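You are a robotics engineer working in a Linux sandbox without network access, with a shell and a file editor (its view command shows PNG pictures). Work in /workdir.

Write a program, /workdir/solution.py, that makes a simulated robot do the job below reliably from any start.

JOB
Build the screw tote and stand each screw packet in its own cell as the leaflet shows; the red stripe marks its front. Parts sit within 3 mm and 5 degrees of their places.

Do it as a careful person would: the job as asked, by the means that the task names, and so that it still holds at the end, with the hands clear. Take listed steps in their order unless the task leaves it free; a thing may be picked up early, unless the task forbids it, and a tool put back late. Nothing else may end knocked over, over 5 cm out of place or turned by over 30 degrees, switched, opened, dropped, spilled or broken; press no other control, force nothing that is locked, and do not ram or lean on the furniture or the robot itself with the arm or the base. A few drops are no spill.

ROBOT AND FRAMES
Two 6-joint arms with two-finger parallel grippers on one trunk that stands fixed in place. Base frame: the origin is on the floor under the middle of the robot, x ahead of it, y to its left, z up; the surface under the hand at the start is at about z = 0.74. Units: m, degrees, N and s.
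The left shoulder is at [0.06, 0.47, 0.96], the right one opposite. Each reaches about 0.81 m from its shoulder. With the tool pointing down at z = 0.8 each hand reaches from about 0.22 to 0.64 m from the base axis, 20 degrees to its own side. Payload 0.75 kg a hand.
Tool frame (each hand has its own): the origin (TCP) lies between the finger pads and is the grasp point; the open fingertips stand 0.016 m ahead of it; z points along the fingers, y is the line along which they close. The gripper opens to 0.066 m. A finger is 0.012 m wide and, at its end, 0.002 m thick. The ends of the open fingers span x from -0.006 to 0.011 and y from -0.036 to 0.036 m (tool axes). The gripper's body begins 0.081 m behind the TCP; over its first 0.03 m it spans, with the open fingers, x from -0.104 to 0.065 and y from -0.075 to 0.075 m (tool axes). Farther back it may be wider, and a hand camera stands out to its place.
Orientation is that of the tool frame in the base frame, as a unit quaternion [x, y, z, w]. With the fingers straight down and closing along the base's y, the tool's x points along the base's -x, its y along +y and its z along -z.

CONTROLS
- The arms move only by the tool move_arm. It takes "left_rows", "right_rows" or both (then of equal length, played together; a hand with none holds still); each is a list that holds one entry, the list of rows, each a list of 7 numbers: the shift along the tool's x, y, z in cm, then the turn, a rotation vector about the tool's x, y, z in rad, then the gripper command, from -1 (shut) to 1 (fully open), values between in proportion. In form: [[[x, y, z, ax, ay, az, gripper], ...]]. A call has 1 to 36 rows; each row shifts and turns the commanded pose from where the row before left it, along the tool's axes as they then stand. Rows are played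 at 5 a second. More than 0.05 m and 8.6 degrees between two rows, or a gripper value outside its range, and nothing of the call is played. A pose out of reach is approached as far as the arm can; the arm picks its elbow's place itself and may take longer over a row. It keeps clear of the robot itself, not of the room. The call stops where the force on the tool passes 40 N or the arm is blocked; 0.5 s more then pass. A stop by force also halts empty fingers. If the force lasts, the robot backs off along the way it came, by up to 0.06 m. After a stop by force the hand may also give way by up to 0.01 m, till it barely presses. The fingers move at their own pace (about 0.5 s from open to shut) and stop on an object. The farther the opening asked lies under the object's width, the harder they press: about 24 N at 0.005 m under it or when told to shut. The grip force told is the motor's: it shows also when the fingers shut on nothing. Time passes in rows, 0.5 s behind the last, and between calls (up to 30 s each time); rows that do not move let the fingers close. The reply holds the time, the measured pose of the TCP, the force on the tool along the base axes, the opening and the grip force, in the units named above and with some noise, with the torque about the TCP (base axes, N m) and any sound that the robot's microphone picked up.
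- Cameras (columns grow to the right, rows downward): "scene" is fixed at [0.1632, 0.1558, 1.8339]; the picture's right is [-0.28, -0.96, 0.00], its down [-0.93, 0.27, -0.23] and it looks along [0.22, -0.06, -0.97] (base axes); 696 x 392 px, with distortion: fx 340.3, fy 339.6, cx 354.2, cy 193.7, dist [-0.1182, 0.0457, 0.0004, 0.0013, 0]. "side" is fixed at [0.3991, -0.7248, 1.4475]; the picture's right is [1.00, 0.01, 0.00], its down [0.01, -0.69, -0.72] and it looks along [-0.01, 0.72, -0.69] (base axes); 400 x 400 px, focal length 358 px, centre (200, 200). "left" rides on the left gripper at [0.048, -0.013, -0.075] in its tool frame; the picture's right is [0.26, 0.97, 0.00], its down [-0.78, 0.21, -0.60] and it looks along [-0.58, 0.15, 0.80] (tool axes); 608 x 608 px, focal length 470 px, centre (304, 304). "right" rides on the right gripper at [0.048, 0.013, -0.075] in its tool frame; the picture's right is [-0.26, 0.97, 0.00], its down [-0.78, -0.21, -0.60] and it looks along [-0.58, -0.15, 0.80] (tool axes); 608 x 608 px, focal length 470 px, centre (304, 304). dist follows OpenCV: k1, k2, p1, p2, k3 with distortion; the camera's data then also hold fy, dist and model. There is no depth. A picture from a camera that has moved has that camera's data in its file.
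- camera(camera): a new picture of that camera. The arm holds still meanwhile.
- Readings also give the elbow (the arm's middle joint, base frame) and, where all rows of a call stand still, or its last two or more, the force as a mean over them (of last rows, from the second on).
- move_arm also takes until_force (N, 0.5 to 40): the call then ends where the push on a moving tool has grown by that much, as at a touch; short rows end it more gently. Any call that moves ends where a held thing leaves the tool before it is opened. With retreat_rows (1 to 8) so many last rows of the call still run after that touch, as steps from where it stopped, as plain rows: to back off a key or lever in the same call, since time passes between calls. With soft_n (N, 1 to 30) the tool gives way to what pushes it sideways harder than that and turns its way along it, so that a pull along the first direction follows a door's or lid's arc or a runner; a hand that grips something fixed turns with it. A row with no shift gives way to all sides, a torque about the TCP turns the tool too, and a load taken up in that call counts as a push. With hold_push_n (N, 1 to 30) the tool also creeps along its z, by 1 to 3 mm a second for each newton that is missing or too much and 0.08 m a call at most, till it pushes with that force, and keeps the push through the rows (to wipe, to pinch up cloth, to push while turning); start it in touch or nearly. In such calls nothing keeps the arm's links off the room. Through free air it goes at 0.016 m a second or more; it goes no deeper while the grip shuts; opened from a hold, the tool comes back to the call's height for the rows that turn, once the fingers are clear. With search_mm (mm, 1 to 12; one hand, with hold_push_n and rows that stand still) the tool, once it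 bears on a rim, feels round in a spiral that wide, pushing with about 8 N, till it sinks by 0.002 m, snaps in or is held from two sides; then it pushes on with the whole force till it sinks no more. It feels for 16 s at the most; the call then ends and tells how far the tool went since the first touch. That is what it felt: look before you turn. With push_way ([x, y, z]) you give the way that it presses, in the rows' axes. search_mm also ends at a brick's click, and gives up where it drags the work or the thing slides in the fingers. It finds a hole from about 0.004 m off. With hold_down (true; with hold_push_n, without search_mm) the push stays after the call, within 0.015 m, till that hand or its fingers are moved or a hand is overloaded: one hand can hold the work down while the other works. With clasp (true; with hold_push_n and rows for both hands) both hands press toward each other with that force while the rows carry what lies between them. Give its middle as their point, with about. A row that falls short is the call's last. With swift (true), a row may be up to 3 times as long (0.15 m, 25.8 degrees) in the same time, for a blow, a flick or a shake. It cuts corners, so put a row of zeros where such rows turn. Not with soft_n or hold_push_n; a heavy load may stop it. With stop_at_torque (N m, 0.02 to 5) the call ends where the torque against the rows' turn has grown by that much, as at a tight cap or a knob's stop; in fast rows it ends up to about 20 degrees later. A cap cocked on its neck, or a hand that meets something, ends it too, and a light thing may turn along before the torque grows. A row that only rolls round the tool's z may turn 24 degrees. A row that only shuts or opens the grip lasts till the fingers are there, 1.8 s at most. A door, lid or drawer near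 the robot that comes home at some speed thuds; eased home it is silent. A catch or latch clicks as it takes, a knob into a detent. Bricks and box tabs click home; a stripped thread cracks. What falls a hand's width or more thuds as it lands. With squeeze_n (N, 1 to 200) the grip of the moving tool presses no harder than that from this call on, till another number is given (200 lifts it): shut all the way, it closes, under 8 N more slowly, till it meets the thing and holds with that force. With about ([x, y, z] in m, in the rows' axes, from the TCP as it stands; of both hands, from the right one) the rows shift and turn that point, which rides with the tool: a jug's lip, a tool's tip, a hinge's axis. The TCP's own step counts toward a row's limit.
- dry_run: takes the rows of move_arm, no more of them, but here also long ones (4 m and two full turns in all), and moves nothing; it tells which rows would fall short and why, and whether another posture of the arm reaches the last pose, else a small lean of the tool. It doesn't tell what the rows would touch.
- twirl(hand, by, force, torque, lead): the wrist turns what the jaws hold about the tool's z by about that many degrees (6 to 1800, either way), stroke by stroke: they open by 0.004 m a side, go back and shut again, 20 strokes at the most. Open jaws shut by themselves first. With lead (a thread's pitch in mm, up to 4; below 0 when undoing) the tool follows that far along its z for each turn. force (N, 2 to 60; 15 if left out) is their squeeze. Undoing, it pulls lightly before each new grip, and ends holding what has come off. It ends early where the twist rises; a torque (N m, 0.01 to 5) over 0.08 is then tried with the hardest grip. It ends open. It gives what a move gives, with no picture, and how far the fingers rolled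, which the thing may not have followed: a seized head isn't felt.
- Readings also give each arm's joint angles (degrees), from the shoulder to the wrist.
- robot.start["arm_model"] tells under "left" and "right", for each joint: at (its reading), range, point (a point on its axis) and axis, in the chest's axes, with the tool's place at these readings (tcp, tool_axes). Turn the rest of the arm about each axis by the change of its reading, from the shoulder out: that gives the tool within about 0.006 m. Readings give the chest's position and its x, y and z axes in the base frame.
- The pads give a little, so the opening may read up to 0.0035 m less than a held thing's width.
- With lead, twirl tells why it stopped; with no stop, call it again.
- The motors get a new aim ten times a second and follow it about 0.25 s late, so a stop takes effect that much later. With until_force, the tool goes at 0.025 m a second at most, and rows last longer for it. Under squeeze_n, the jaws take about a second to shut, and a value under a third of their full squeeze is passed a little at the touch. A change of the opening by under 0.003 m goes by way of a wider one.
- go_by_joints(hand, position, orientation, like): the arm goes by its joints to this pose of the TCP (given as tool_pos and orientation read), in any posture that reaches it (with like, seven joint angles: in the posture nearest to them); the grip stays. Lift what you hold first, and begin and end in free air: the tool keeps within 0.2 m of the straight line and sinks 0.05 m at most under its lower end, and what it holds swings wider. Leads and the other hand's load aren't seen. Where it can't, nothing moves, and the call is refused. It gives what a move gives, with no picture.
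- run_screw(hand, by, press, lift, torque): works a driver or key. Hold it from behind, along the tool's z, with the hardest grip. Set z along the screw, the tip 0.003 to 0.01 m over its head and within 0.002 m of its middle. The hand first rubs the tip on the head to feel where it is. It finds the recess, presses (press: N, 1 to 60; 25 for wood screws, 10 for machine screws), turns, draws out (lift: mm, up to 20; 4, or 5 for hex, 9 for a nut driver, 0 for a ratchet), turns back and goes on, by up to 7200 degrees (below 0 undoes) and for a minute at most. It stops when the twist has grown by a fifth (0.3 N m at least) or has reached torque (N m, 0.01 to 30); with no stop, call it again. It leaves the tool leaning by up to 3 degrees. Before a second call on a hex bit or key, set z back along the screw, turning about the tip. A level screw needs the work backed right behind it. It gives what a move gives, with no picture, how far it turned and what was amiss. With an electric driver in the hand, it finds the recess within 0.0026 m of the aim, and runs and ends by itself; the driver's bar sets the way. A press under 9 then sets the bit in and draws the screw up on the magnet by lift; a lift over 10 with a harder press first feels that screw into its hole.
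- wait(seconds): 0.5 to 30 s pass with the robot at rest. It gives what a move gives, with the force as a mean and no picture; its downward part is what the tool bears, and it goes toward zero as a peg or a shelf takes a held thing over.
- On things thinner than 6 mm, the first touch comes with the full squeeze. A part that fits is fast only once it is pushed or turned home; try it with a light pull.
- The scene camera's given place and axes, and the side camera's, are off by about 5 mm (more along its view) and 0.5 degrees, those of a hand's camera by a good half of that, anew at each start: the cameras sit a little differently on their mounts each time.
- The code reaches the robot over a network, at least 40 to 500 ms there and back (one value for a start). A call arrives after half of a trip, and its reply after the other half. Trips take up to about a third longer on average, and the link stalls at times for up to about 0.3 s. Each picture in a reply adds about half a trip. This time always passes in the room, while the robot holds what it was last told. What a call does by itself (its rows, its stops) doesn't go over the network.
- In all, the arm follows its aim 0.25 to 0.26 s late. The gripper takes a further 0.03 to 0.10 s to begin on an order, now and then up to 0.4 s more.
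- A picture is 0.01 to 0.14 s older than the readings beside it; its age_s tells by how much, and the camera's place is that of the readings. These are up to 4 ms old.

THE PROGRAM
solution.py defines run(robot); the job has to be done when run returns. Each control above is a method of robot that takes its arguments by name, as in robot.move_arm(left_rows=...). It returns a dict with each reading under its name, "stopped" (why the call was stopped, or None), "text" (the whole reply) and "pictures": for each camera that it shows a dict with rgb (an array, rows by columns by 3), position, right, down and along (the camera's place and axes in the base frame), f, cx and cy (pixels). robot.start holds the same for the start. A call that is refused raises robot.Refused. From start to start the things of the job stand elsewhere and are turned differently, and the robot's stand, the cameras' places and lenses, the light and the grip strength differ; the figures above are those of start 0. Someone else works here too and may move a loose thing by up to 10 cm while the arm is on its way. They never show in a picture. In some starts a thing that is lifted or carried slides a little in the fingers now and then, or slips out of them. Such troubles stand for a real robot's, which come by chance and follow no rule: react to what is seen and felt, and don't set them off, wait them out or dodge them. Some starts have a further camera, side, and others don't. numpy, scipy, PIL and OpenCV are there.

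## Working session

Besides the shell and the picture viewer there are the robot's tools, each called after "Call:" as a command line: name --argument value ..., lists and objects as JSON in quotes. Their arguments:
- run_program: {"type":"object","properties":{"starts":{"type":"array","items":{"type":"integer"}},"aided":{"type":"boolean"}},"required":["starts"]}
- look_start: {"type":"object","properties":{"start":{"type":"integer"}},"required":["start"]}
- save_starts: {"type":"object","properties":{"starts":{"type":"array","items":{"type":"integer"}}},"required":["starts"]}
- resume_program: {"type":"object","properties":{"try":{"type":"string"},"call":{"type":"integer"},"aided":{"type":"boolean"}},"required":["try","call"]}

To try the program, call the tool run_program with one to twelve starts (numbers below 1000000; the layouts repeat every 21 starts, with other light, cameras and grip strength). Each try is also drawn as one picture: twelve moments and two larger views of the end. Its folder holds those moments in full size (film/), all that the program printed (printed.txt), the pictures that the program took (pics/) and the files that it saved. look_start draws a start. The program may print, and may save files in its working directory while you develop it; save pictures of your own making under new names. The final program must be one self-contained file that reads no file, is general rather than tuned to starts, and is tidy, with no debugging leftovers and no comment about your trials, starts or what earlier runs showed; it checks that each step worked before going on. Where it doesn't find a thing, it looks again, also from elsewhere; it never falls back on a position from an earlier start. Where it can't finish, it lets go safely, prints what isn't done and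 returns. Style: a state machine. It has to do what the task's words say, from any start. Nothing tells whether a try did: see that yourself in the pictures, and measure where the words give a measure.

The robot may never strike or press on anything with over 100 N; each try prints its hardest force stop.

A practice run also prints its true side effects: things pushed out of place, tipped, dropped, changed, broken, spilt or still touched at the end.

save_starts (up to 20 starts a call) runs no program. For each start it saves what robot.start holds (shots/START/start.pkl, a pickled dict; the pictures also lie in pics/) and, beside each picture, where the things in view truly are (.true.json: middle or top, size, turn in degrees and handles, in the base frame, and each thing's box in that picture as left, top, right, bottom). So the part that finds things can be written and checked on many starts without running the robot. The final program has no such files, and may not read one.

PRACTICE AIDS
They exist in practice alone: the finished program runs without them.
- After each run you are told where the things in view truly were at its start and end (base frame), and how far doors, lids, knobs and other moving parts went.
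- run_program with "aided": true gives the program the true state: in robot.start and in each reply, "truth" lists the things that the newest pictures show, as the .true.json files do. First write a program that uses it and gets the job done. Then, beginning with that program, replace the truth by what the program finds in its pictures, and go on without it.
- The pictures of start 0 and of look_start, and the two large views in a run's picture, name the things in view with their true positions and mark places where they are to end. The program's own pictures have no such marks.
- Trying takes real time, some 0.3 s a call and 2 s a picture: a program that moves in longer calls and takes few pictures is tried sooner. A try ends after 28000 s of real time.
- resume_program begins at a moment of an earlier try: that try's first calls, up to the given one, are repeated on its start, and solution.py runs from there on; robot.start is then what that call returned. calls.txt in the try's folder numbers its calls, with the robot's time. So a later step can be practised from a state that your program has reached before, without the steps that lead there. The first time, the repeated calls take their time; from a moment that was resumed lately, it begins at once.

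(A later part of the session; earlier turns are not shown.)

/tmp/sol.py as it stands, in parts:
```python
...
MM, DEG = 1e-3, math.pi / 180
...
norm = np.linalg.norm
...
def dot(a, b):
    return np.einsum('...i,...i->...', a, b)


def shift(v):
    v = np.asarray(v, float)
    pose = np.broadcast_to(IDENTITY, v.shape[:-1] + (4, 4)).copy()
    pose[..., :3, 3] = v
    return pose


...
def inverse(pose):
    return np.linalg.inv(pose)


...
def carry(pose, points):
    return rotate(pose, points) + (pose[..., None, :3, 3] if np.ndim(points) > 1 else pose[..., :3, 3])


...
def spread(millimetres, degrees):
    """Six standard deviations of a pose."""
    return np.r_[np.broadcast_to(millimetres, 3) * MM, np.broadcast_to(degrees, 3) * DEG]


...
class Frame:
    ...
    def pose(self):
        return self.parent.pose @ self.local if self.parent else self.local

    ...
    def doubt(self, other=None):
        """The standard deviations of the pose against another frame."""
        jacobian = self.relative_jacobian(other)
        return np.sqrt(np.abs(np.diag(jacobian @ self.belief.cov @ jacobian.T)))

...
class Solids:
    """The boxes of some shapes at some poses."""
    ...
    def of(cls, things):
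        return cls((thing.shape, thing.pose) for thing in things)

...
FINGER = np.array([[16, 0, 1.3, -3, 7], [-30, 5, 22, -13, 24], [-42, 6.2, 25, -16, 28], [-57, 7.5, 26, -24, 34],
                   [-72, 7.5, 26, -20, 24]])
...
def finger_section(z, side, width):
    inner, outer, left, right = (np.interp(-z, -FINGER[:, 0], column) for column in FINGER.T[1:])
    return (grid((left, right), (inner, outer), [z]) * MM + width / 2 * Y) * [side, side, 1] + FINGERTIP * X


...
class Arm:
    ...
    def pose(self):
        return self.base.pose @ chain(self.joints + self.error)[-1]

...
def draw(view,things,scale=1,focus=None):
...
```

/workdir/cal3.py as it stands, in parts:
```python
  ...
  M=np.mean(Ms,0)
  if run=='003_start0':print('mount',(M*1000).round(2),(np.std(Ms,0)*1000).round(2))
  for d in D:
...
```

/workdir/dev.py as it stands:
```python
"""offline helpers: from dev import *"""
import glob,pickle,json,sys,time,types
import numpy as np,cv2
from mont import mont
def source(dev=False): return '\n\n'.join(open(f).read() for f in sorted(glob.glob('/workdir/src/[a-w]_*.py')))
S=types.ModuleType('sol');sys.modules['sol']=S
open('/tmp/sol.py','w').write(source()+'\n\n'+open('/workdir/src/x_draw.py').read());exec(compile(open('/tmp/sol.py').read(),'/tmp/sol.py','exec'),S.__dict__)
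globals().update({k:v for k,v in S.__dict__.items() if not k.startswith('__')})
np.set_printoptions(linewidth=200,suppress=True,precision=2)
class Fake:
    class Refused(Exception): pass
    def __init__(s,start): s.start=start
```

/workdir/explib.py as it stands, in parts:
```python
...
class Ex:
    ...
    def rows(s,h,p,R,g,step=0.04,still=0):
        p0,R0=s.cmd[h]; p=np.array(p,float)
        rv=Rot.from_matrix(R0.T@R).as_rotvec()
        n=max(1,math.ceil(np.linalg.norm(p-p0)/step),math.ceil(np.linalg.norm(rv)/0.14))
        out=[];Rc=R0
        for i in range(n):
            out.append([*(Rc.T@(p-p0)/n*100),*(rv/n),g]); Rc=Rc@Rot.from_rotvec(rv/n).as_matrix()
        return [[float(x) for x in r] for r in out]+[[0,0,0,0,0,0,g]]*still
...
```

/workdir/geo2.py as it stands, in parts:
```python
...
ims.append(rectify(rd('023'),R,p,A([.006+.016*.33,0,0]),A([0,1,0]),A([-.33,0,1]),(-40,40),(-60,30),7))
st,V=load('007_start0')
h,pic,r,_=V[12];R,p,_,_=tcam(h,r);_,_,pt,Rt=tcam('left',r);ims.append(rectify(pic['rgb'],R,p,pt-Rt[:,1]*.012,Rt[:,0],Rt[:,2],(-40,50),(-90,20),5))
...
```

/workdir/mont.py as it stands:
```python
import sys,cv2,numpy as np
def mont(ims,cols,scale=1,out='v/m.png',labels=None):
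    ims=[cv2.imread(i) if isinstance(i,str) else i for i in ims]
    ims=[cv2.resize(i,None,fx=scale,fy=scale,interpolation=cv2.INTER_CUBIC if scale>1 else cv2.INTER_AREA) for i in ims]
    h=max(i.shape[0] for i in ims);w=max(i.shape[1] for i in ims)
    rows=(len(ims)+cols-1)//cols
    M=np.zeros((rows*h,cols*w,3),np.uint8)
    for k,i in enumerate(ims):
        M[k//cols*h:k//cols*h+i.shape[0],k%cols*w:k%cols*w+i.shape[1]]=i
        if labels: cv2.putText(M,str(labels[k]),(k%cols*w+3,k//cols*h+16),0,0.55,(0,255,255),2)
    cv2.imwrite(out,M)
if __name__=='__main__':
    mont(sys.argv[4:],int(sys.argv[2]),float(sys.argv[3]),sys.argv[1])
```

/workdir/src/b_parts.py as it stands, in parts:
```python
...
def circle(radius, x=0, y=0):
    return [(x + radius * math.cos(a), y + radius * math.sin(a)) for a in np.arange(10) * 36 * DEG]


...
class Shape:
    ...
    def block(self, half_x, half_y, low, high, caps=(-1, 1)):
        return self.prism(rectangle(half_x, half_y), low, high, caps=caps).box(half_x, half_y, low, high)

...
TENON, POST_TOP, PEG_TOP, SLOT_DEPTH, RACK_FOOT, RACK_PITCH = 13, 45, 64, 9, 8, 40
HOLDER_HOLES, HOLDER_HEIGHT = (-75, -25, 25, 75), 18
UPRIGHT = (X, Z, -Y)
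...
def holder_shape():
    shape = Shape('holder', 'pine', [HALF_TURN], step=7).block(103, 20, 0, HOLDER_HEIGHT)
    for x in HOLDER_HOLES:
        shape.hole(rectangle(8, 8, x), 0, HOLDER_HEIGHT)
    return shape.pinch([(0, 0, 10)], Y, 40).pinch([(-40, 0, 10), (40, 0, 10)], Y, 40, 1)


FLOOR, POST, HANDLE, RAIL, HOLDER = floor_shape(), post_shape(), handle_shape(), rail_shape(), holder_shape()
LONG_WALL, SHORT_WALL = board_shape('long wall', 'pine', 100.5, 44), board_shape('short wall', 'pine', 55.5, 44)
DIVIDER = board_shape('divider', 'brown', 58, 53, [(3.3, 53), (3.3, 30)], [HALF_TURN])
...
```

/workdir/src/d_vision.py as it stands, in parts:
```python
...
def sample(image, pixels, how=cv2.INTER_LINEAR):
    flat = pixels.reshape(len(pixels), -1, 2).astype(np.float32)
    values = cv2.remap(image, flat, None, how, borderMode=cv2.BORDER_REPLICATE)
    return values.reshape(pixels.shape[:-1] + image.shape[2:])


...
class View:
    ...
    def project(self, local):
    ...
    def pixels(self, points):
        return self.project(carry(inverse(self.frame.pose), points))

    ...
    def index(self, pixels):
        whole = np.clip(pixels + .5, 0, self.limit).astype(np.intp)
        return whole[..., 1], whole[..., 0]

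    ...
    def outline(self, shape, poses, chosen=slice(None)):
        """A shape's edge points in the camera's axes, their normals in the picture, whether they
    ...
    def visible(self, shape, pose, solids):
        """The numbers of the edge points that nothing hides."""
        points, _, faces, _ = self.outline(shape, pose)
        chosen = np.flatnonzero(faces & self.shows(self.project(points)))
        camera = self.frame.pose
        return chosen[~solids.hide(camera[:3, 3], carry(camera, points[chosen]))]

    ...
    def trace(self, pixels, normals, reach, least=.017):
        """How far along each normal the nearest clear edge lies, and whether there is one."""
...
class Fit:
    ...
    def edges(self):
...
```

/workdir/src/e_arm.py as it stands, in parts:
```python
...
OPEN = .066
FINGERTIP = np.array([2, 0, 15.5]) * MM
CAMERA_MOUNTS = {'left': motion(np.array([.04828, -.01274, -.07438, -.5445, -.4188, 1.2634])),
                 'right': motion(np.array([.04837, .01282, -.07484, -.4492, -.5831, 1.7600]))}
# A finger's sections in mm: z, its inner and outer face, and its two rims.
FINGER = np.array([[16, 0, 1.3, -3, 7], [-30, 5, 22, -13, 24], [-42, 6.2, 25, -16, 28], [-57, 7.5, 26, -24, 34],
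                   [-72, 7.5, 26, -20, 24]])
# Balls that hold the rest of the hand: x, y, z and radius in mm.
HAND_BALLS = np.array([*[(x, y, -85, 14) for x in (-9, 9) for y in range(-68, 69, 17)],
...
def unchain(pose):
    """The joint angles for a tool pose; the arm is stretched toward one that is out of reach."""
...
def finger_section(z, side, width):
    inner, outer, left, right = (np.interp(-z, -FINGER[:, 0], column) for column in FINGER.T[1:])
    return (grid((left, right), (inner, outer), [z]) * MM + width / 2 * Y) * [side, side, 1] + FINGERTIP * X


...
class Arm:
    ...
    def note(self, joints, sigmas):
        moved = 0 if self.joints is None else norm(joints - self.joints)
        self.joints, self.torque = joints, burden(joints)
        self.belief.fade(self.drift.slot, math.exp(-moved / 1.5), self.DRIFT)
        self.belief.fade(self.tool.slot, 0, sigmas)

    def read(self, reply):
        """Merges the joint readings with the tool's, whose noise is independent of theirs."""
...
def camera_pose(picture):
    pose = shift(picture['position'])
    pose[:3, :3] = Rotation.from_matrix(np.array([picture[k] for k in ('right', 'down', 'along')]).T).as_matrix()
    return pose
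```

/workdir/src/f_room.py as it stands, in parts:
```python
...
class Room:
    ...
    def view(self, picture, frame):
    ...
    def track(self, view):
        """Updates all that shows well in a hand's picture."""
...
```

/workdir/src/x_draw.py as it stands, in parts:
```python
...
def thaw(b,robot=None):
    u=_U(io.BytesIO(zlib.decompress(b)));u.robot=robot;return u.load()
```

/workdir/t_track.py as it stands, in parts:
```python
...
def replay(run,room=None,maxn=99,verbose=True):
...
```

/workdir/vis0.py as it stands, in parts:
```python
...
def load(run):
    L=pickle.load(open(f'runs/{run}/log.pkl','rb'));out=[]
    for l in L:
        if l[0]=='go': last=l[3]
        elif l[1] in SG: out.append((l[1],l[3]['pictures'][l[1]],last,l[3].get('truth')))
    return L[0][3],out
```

View /workdir/v/m.png

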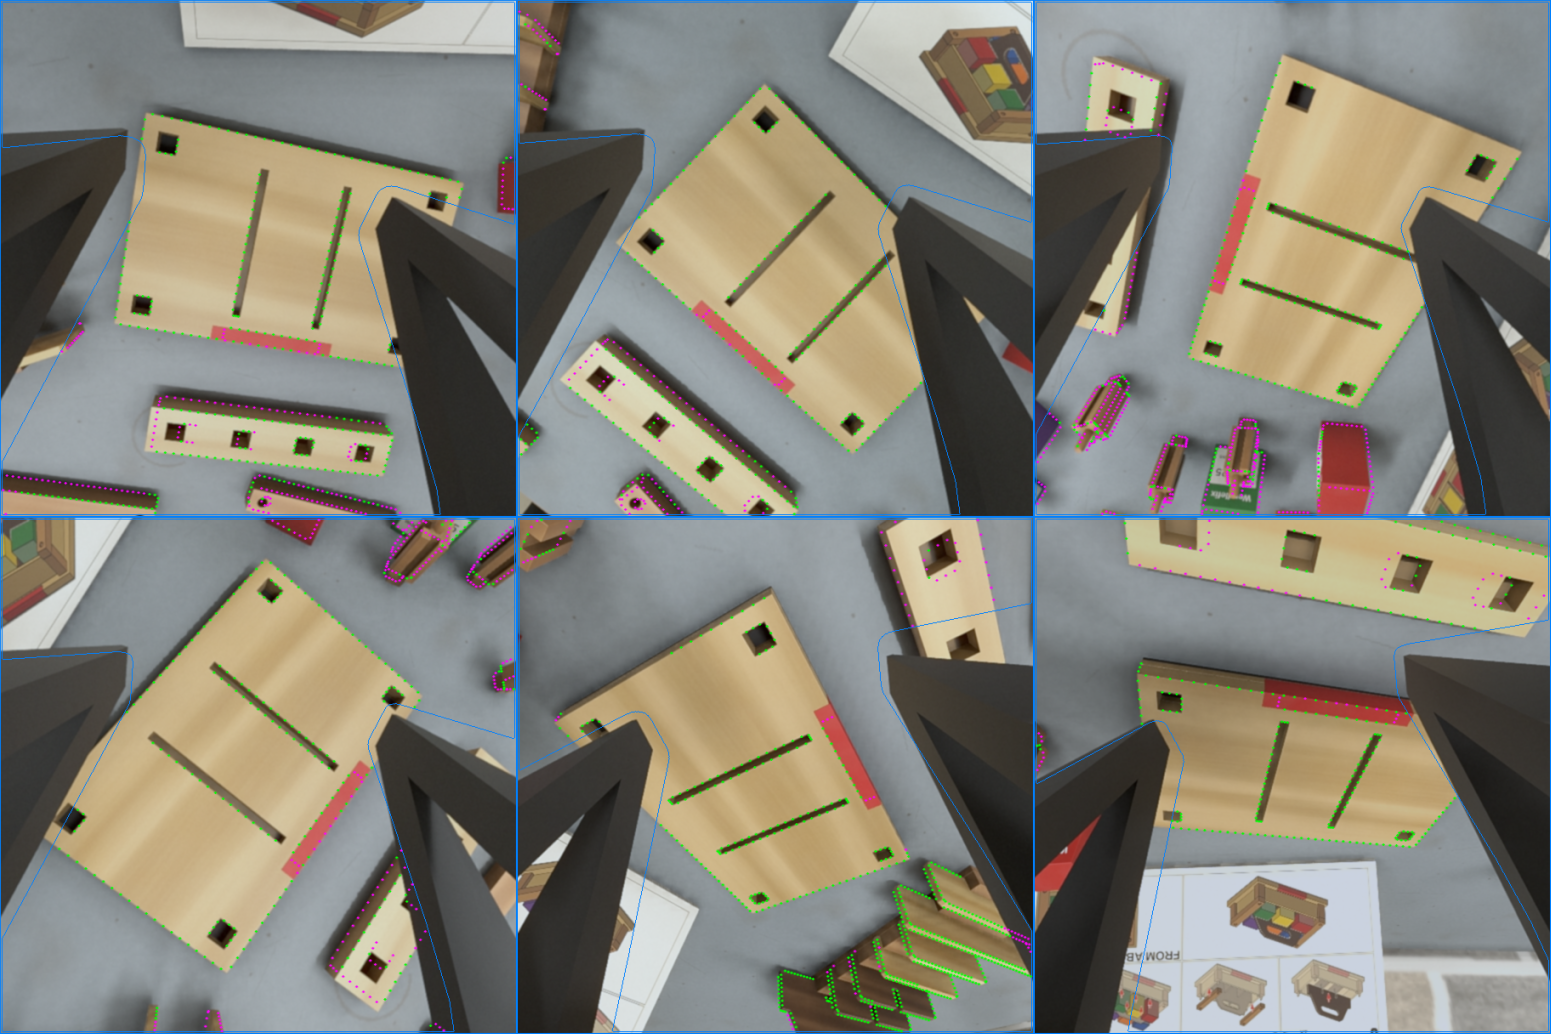

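```bash
cd /workdir
cat > t1.py <<'E'
from t_track import *
room,out=replay('003_start0',verbose=False)
ims=[]
for a,fs in zip(room.arms,(('009','018','023'),('011','021','025'))):
    print(room.belief.mean[a.camera.slot]*1000,a.camera.doubt(a.tool)*1000)
    for f,w in zip(fs,(.0659,.041,.0218)):
        im=(255*(cv2.imread(f'runs/006_start0/pics/{f}_{a.side}.png')/255.)**.5).astype(np.uint8)
        for side in(-1,1):
            C=np.array([finger_section(z,side,w) for z in FINGER[:4,0]]);u=out[0][0].project(carry(inverse(a.camera.local),C.reshape(-1,3))).reshape(4,4,2).astype(np.int32)
            cv2.polylines(im,[u[:,k].copy() for k in range(4)]+[u[0,[0,1,3,2,0]]],False,(0,0,255) if side>0 else (0,255,0))
        ims.append(im[100:450])
def rect(o,T,xr,yr,s=3):
    v,cam,_=o;X_,Y_=np.meshgrid(np.arange(*xr,1/s),np.arange(*yr,1/s));P=np.stack([X_,Y_,0*X_],-1)*MM
    im=(sample(v.image,v.project(carry(inverse(cam)@T,P.reshape(-1,3))).reshape(*X_.shape,2))[...,::-1].clip(0,1)*255).astype(np.uint8).copy()
    for x in range(xr[0],xr[1],10):
        cv2.putText(im,str(x),((x-xr[0])*s-8,10),0,.3,(255,0,0))
        for y in range(yr[0],yr[1],10): cv2.circle(im,((x-xr[0])*s,(y-yr[0])*s),1,(255,255,0),-1)
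    return im
mont(ims,3,.85)
mont([rect(out[i],room.holder.pose@shift([0,0,.018]),(-120,120),(-40,40)) for i in (0,5,1,16,25,26)],2,1,'v/m2.png')
E
python3 t1.py
```

```text
[ 0.09  1.62  1.89 -2.41  0.51  0.53] [0.36 0.28 0.75 1.01 3.29 4.24]
[ 3.23  1.28 -4.09  0.19 -0.91 -1.61] [0.35 0.38 0.87 0.81 3.21 4.2 ]
```

View /workdir/v/m.png

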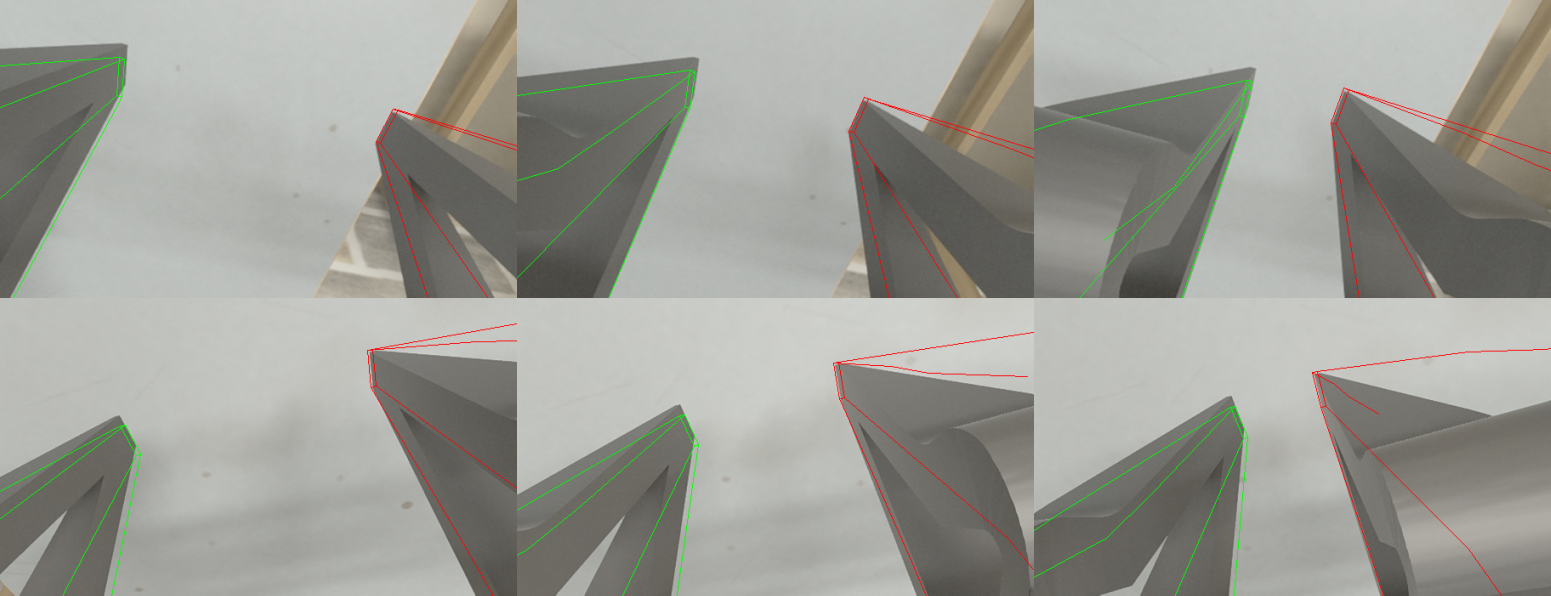

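View /workdir/v/m2.png

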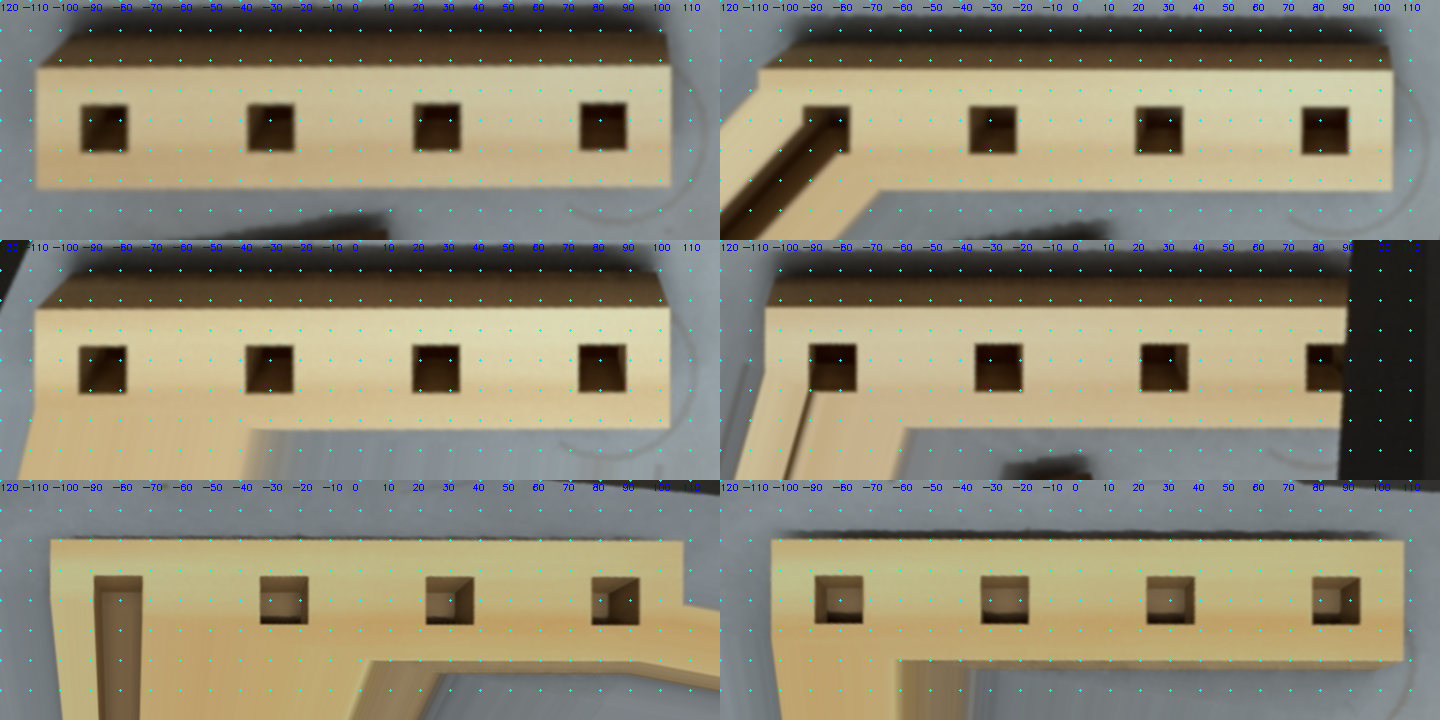

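```bash
cd /workdir && python3 - <<'E'
s=open('src/e_arm.py').read()
a=s.index('FINGER = ');b=s.index('# Balls that hold the rest')
s=s[:a]+'''FINGER = np.array([[16, 0, 1.5, -2.3, 7.7], [-30, 5, 22, -20, 17], [-42, 6.2, 25, -24.5, 20], [-55, 7.5, 26, -30, 29],
                   [-72, 7.5, 26, -21, 20]])
'''+s[b:]
s=s.replace("* [side, side, 1] + FINGERTIP * X","* [1, side, 1]").replace("np.array([2, 0, 15.5])","np.array([2.7, 0, 16])")
open('src/e_arm.py','w').write(s)
s=open('src/b_parts.py').read()
s=s.replace("(-75, -25, 25, 75), 18","(-82.5, -27.5, 27.5, 82.5), 20").replace("block(103, 20,","block(105, 20,")
open('src/b_parts.py','w').write(s)
E
cat > dims.py <<'E'
from dev import *
class Dims:
    def __init__(s): s.rows={}
    def add(s,v,things,focus=None,reach=4):
        so=Solids.of(things)
        for t in focus or things:
            ch=v.visible(t.shape,t.pose,so)
            if len(ch)<10: continue
            p,n,_,side=v.outline(t.shape,t.pose,ch);u=v.project(p);d,f=v.trace(u,n,reach,.03);L=inverse(v.frame.pose)@t.pose
            J=np.stack([dot(v.project(p+L[:3,k]*MM)-u,n) for k in range(3)],1)
            for g in np.unique(t.shape.segment[ch]):
                m=(t.shape.segment[ch]==g)&f&(p[:,2]<.33)
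                if m.sum()>=1+(t.shape.kind!='rail'): s.rows.setdefault((t.shape.kind,g),[t.shape,[]])[1].append([*J[m].mean(0),np.median(d[m]),side[m].mean()])
    def show(s,kind,least=2):
        for (k,g),(sh,r) in sorted(s.rows.items(),key=lambda x:x[0]):
            if k!=kind or len(r)<least: continue
            r=np.array(r);e=sh.edges[sh.segment==g];w=np.ones(len(r))
            if sh.radius[sh.segment==g].any(): print(' peg radius +',np.median(r[:,3]*r[:,4]/norm(r[:,:3],axis=1)).round(2));continue
            for _ in range(4):
                C=np.linalg.inv(r[:,:3].T*w@r[:,:3]/.09+np.eye(3));x=C@(r[:,:3].T@(w*r[:,3]))/.09;w=1/(1+((r[:,3]-r[:,:3]@x)/.7)**2)
            m=e[:,0].mean(0)*1000
            print(' ',len(r),' '.join('~%.0f'%m[i] if abs(e[0,1,i])>.99 else f'{m[i]:.1f}{x[i]:+.1f}'+('?' if C[i,i]>.3**2 else '') for i in range(3)),end=' |')
        print()
E
cat > t1.py <<'E'
from t_track import *
from dims import Dims
D=Dims();ot=Room.track
def tr(s,v):
    ot(s,v);D.add(v,s.present,[t for t in s.present if t.checked or t.parent])
Room.track=tr
room,out=replay('003_start0',verbose=False)
ims=[]
for a,fs in zip(room.arms,(('009','023','033'),('011','025','035'))):
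    for f,w in zip(fs,(.0659,.0218,0)):
        im=(255*(cv2.imread(f'runs/006_start0/pics/{f}_{a.side}.png')/255.)**.5).astype(np.uint8)
        for side in(-1,1):
            C=np.array([finger_section(z,side,w) for z in FINGER[:4,0]]);u=out[0][0].project(carry(inverse(a.camera.local),C.reshape(-1,3))).reshape(4,4,2).astype(np.int32)
            cv2.polylines(im,[u[:,k].copy() for k in range(4)]+[u[0,[0,1,3,2,0]]],False,(0,0,255) if side>0 else (0,255,0))
        ims.append(im[100:400])
mont(ims,3,.7)
a=room.arms[0];ims=[];post=min(room.small,key=lambda t:norm(t.middle-[.297,.346,.778]))
for f in('047','052','057','062','067','042'):
    pic=json.load(open(f'runs/006_start0/pics/{f}_left.json'));pic['rgb']=cv2.imread(f'runs/006_start0/pics/{f}_left.png')[...,::-1]
    a.note(unchain(shift(-a.shoulder)@camera_pose(pic)@inverse(CAMERA_MOUNTS['left'])),spread(.05,.015));v=room.view(pic,a.camera);room.track(v);print(post.checked,post.facing)
    c=(v.pixels(post.middle)*2).astype(int);ims.append(draw(v,room.present,2)[c[1]-270:c[1]+300,c[0]-130:c[0]+130])
mont(ims,6,1,'v/m2.png')
replay('007_start0',room,5,False)
for k in('post','rail','floor','holder','long wall','short wall','divider','handle','packet'): print(k);D.show(k)
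E
python3 t1.py
```

```text
True [ 2.53  0.77 -0.41  1.35]
True [ 3.33  0.57 -1.11  1.65]
True [ 4.84  1.08 -1.69  2.07]
True [ 5.68  0.74 -2.92  2.02]
True [ 5.83  0.06 -4.39  1.38]
True [ 7.99  0.92 -4.39  2.68]
post
  3 ~0 -11.0+0.0 0.0+0.7 |  5 ~0 -11.0+0.0 45.0+0.1 |  5 11.0-0.0 -11.0+0.2 ~22 |  3 11.0-0.1 ~-7 0.0+0.2 |  5 11.0-0.1 ~-7 45.0-0.0 |  2 11.0-0.0? -3.3-0.2? ~22 |  6 ~8 -3.3-0.3 45.0-0.2 |  4 6.0+0.1 ~0 45.0-0.2 |  4 ~8 3.3+0.3 45.0+0.1 |  2 11.0-0.1? 3.3+0.1? ~22 |  3 11.0+0.2 ~7 0.0+0.2 |  3 11.0-0.1 ~7 45.0-0.0 |  3 11.0-0.2 11.0-0.1 ~22 |  4 ~7 11.0-0.0 0.0+0.1 |  5 ~7 11.0-0.1 45.0-0.3 |  2 3.3+0.0? 11.0-0.1? ~22 |  6 3.3+0.2 ~8 45.0-0.1 |  5 ~-0 6.0+0.0 45.0-0.0 |  6 -3.3-0.3 ~8 45.0-0.0 |  2 -3.3-0.0? 11.0+0.0? ~22 |  4 ~-7 11.0+0.1 0.0+0.6 |  5 ~-7 11.0-0.0 45.0-0.1 |  5 -11.0+0.5 11.0+0.0 ~22 |  4 -11.0-0.1 ~0 0.0+0.7 |  5 -11.0+0.0 ~0 45.0-0.0 |  3 -11.0+0.1 -11.0+0.1 ~22 |  2 ~0 -7.0-0.1 -13.0+0.2? |  3 7.0-0.0? -7.0+0.4? ~-7 |  2 7.0-0.1 ~0 -13.0-0.7 |  3 -7.0+0.4? 7.0-0.2 ~-7 |  3 -7.0-0.0 ~-0 -13.0-0.2 |  2 -7.0+0.4? -7.0+0.4? ~-7 | peg radius + -0.07
 peg radius + -0.03

rail
  5 ~-0 -11.0-0.1 16.0-0.4 |  2 74.0+0.2 ~-0 16.0-0.1 |  3 -74.0+0.6 ~0 0.0-0.4 |  5 -74.0+0.1 ~0 16.0-0.4 |  3 -74.0-0.2? -11.0+0.1 ~8 |  4 -59.5+0.3? -3.5-0.4? 16.0+0.1 |  2 ~-62 -4.3-0.5 16.0-0.6 |  5 -64.5-0.2? -3.5-0.3? 16.0-0.2 |  3 -66.1-0.1? -1.3-0.0? 16.0-0.2 |  4 -66.1-0.2? 1.3+0.1? 16.0-0.1 |  4 -64.5-0.1? 3.5+0.1? 16.0+0.0 |  4 ~-62 4.3+0.2 16.0+0.3 |  4 -59.5+0.2? 3.5+0.2? 16.0+0.0 |  3 -57.9+0.2? 1.3+0.1? 16.0+0.0 |  4 -57.9+0.5? -1.3-0.2? 16.0+0.1 |  2 64.5+0.3? -3.5-0.5? 16.0-0.4 |  2 59.5-0.2? -3.5-0.2? 16.0+0.3 |  3 57.9-0.2? -1.3-0.1? 16.0-0.0 |  2 57.9-0.0? 1.3+0.0? 16.0+0.1 |  2 59.5-0.1? 3.5+0.1? 16.0+0.0 |  2 ~62 4.3+0.3 16.0+0.5? |  2 64.5+0.1?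 3.5+0.1? 16.0-0.4 |  2 66.1+0.3? 1.3+0.1? 16.0-0.3 |  2 66.1+0.5? -1.3-0.2? 16.0-0.2 |
floor
  30 ~0 -80.0-0.2 0.0-0.1 |  4 125.0-0.0 -80.0+0.0? ~-7 |  27 125.0-0.0 ~0 0.0+0.1 |  30 ~-0 80.0+0.2 0.0-0.1 |  3 -125.0-0.0? 80.0-0.3? ~-7 |  25 -125.0-0.0 ~-0 0.0-0.1 |  16 ~-107 -54.7-0.1 0.0+0.0 |  14 -99.7-0.1 ~-62 0.0+0.1 |  9 ~-107 -69.3-0.0 0.0+0.1 |  12 -114.3+0.1 ~-62 0.0+0.2 |  13 ~-107 69.3+0.1 0.0-0.0 |  24 -99.7-0.1 ~62 0.0-0.1 |  26 ~-107 54.7+0.0 0.0+0.1 |  21 -114.3+0.1 ~62 0.0+0.1 |  24 ~107 -54.7-0.0 0.0+0.1 |  15 114.3+0.1 ~-62 0.0-0.1 |  17 ~107 -69.3-0.0 0.0+0.1 |  24 99.7+0.0 ~-62 0.0+0.3 |  2 ~107 69.3+0.0? 0.0+0.1? |  9 114.3+0.0 ~62 0.0-0.1 |  9 ~107 54.7+0.1 0.0+0.4? |  9 99.7+0.1 ~62 0.0+0.2 |  9 ~-33 58.5-0.1 0.0+0.2 |  24 -29.7-0.1 ~-0 0.0-0.1 |  20 ~-33 -58.5-0.0 0.0+0.0 |  26 -36.3+0.1 ~0 0.0+0.1 |  10 ~33 58.5+0.1 0.0-0.1 |  30 36.3-0.0 ~-0 0.0-0.1 |  19 ~33 -58.5-0.0 0.0+0.0 |  21 29.7+0.1 ~0 0.0+0.1 |  32 ~-0 -69.0+0.0 0.0+0.2 |
holder
  26 ~0 -20.0-0.4 0.0+0.8 |  31 ~0 -20.0-0.1 20.0+0.0 |  9 105.0+0.0 -20.0+0.0 ~10 |  4 105.0+0.1 ~0 0.0+0.0 |  10 105.0+0.2 ~0 20.0-0.2 |  3 105.0-0.1 20.0-0.0 ~10 |  4 ~-0 20.0-0.3 0.0-0.6? |  23 ~-0 20.0-0.2 20.0+0.2 |  11 -105.0+0.1 ~0 20.0+0.4 |  7 -105.0+0.1 -20.0-0.0? ~10 |  10 ~-82 8.0-0.1 20.0-0.0 |  15 -74.5+0.0 ~-0 20.0+0.6 |  16 ~-82 -8.0-0.0 20.0+0.2 |  9 -90.5+0.1 ~0 20.0+0.2 |  18 ~-28 8.0-0.1 20.0-0.0 |  12 -19.5-0.0 ~-0 20.0+0.4 |  20 ~-27 -8.0-0.0 20.0+0.2 |  16 -35.5+0.2 ~0 20.0+0.1 |  12 ~27 8.0-0.0 20.0-0.0 |  12 35.5-0.1 ~-0 20.0+0.4 |  13 ~28 -8.0+0.0 20.0+0.1 |  8 19.5+0.2 ~0 20.0+0.0? |  12 ~82 8.0-0.0 20.0-0.1 |  7 90.5-0.0 ~-0 20.0+0.1 |  14 ~82 -8.0+0.0 20.0+0.2 |  11 74.5+0.3 ~0 20.0-0.2 |
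long wall
  7 99.0-0.3? 3.0-1.0 1.5+0.2? |  3 99.0-0.9? -3.0-0.4 1.5+0.9? |  11 100.5+1.2 3.0-0.4 ~22 |  8 100.5-1.1 -3.0-1.2 ~22 |  9 99.0+1.8? 3.0-0.6 42.5+1.8? |  21 ~-0 3.0-0.1 44.0-0.1 |  18 ~-0 -3.0+0.1 44.0-0.3 |  2 -99.0+1.2? 3.0-0.8 42.5-1.3? |  5 -99.0+0.5? -3.0-0.2 42.5-0.4? |  7 -100.5+1.0 -3.0-0.3 ~22 |  4 -99.0-0.7? -3.0+1.2? 1.5-0.7? |  8 ~0 3.0-0.2 0.0-0.3? |  14 ~0 -3.0-0.2 0.0+0.2 |
short wall
  2 54.0+0.8? -3.0-0.2? 1.5-0.8? |  5 55.5-0.3? 3.0-0.3 ~22 |  5 55.5-0.1 -3.0+0.1 ~22 |  3 54.0+0.0? 3.0-0.1 42.5+0.0? |  5 54.0-0.4? -3.0+0.1 42.5-0.4? |  11 ~-0 3.0-0.1 44.0-0.0 |  7 ~-0 -3.0+0.0 44.0+0.0 |  2 -54.0+0.0? 3.0-0.1 42.5-0.0? |  2 -54.0-0.0? -3.0-0.0? 42.5+0.0? |  4 -55.5-0.1 3.0-0.1 ~22 |  3 -55.5+0.1 -3.0+0.0 ~22 |
divider
  2 ~29 -3.0+0.5 53.0-0.4? |  2 3.3-0.1 -3.0+0.3 ~41 |  2 ~-29 -3.0+0.4 53.0+0.4? |  2 -56.5-0.3? 3.0-0.2 51.5+0.4? |  2 -56.5+0.1? -3.0+0.3 51.5-0.1? |  2 -58.0+1.0? -3.0-0.0 ~26 |
handle
  2 -103.0-0.2 -3.0+0.0 ~24 |  2 ~-68 -3.0+0.3 0.0-0.2 |
packet
```

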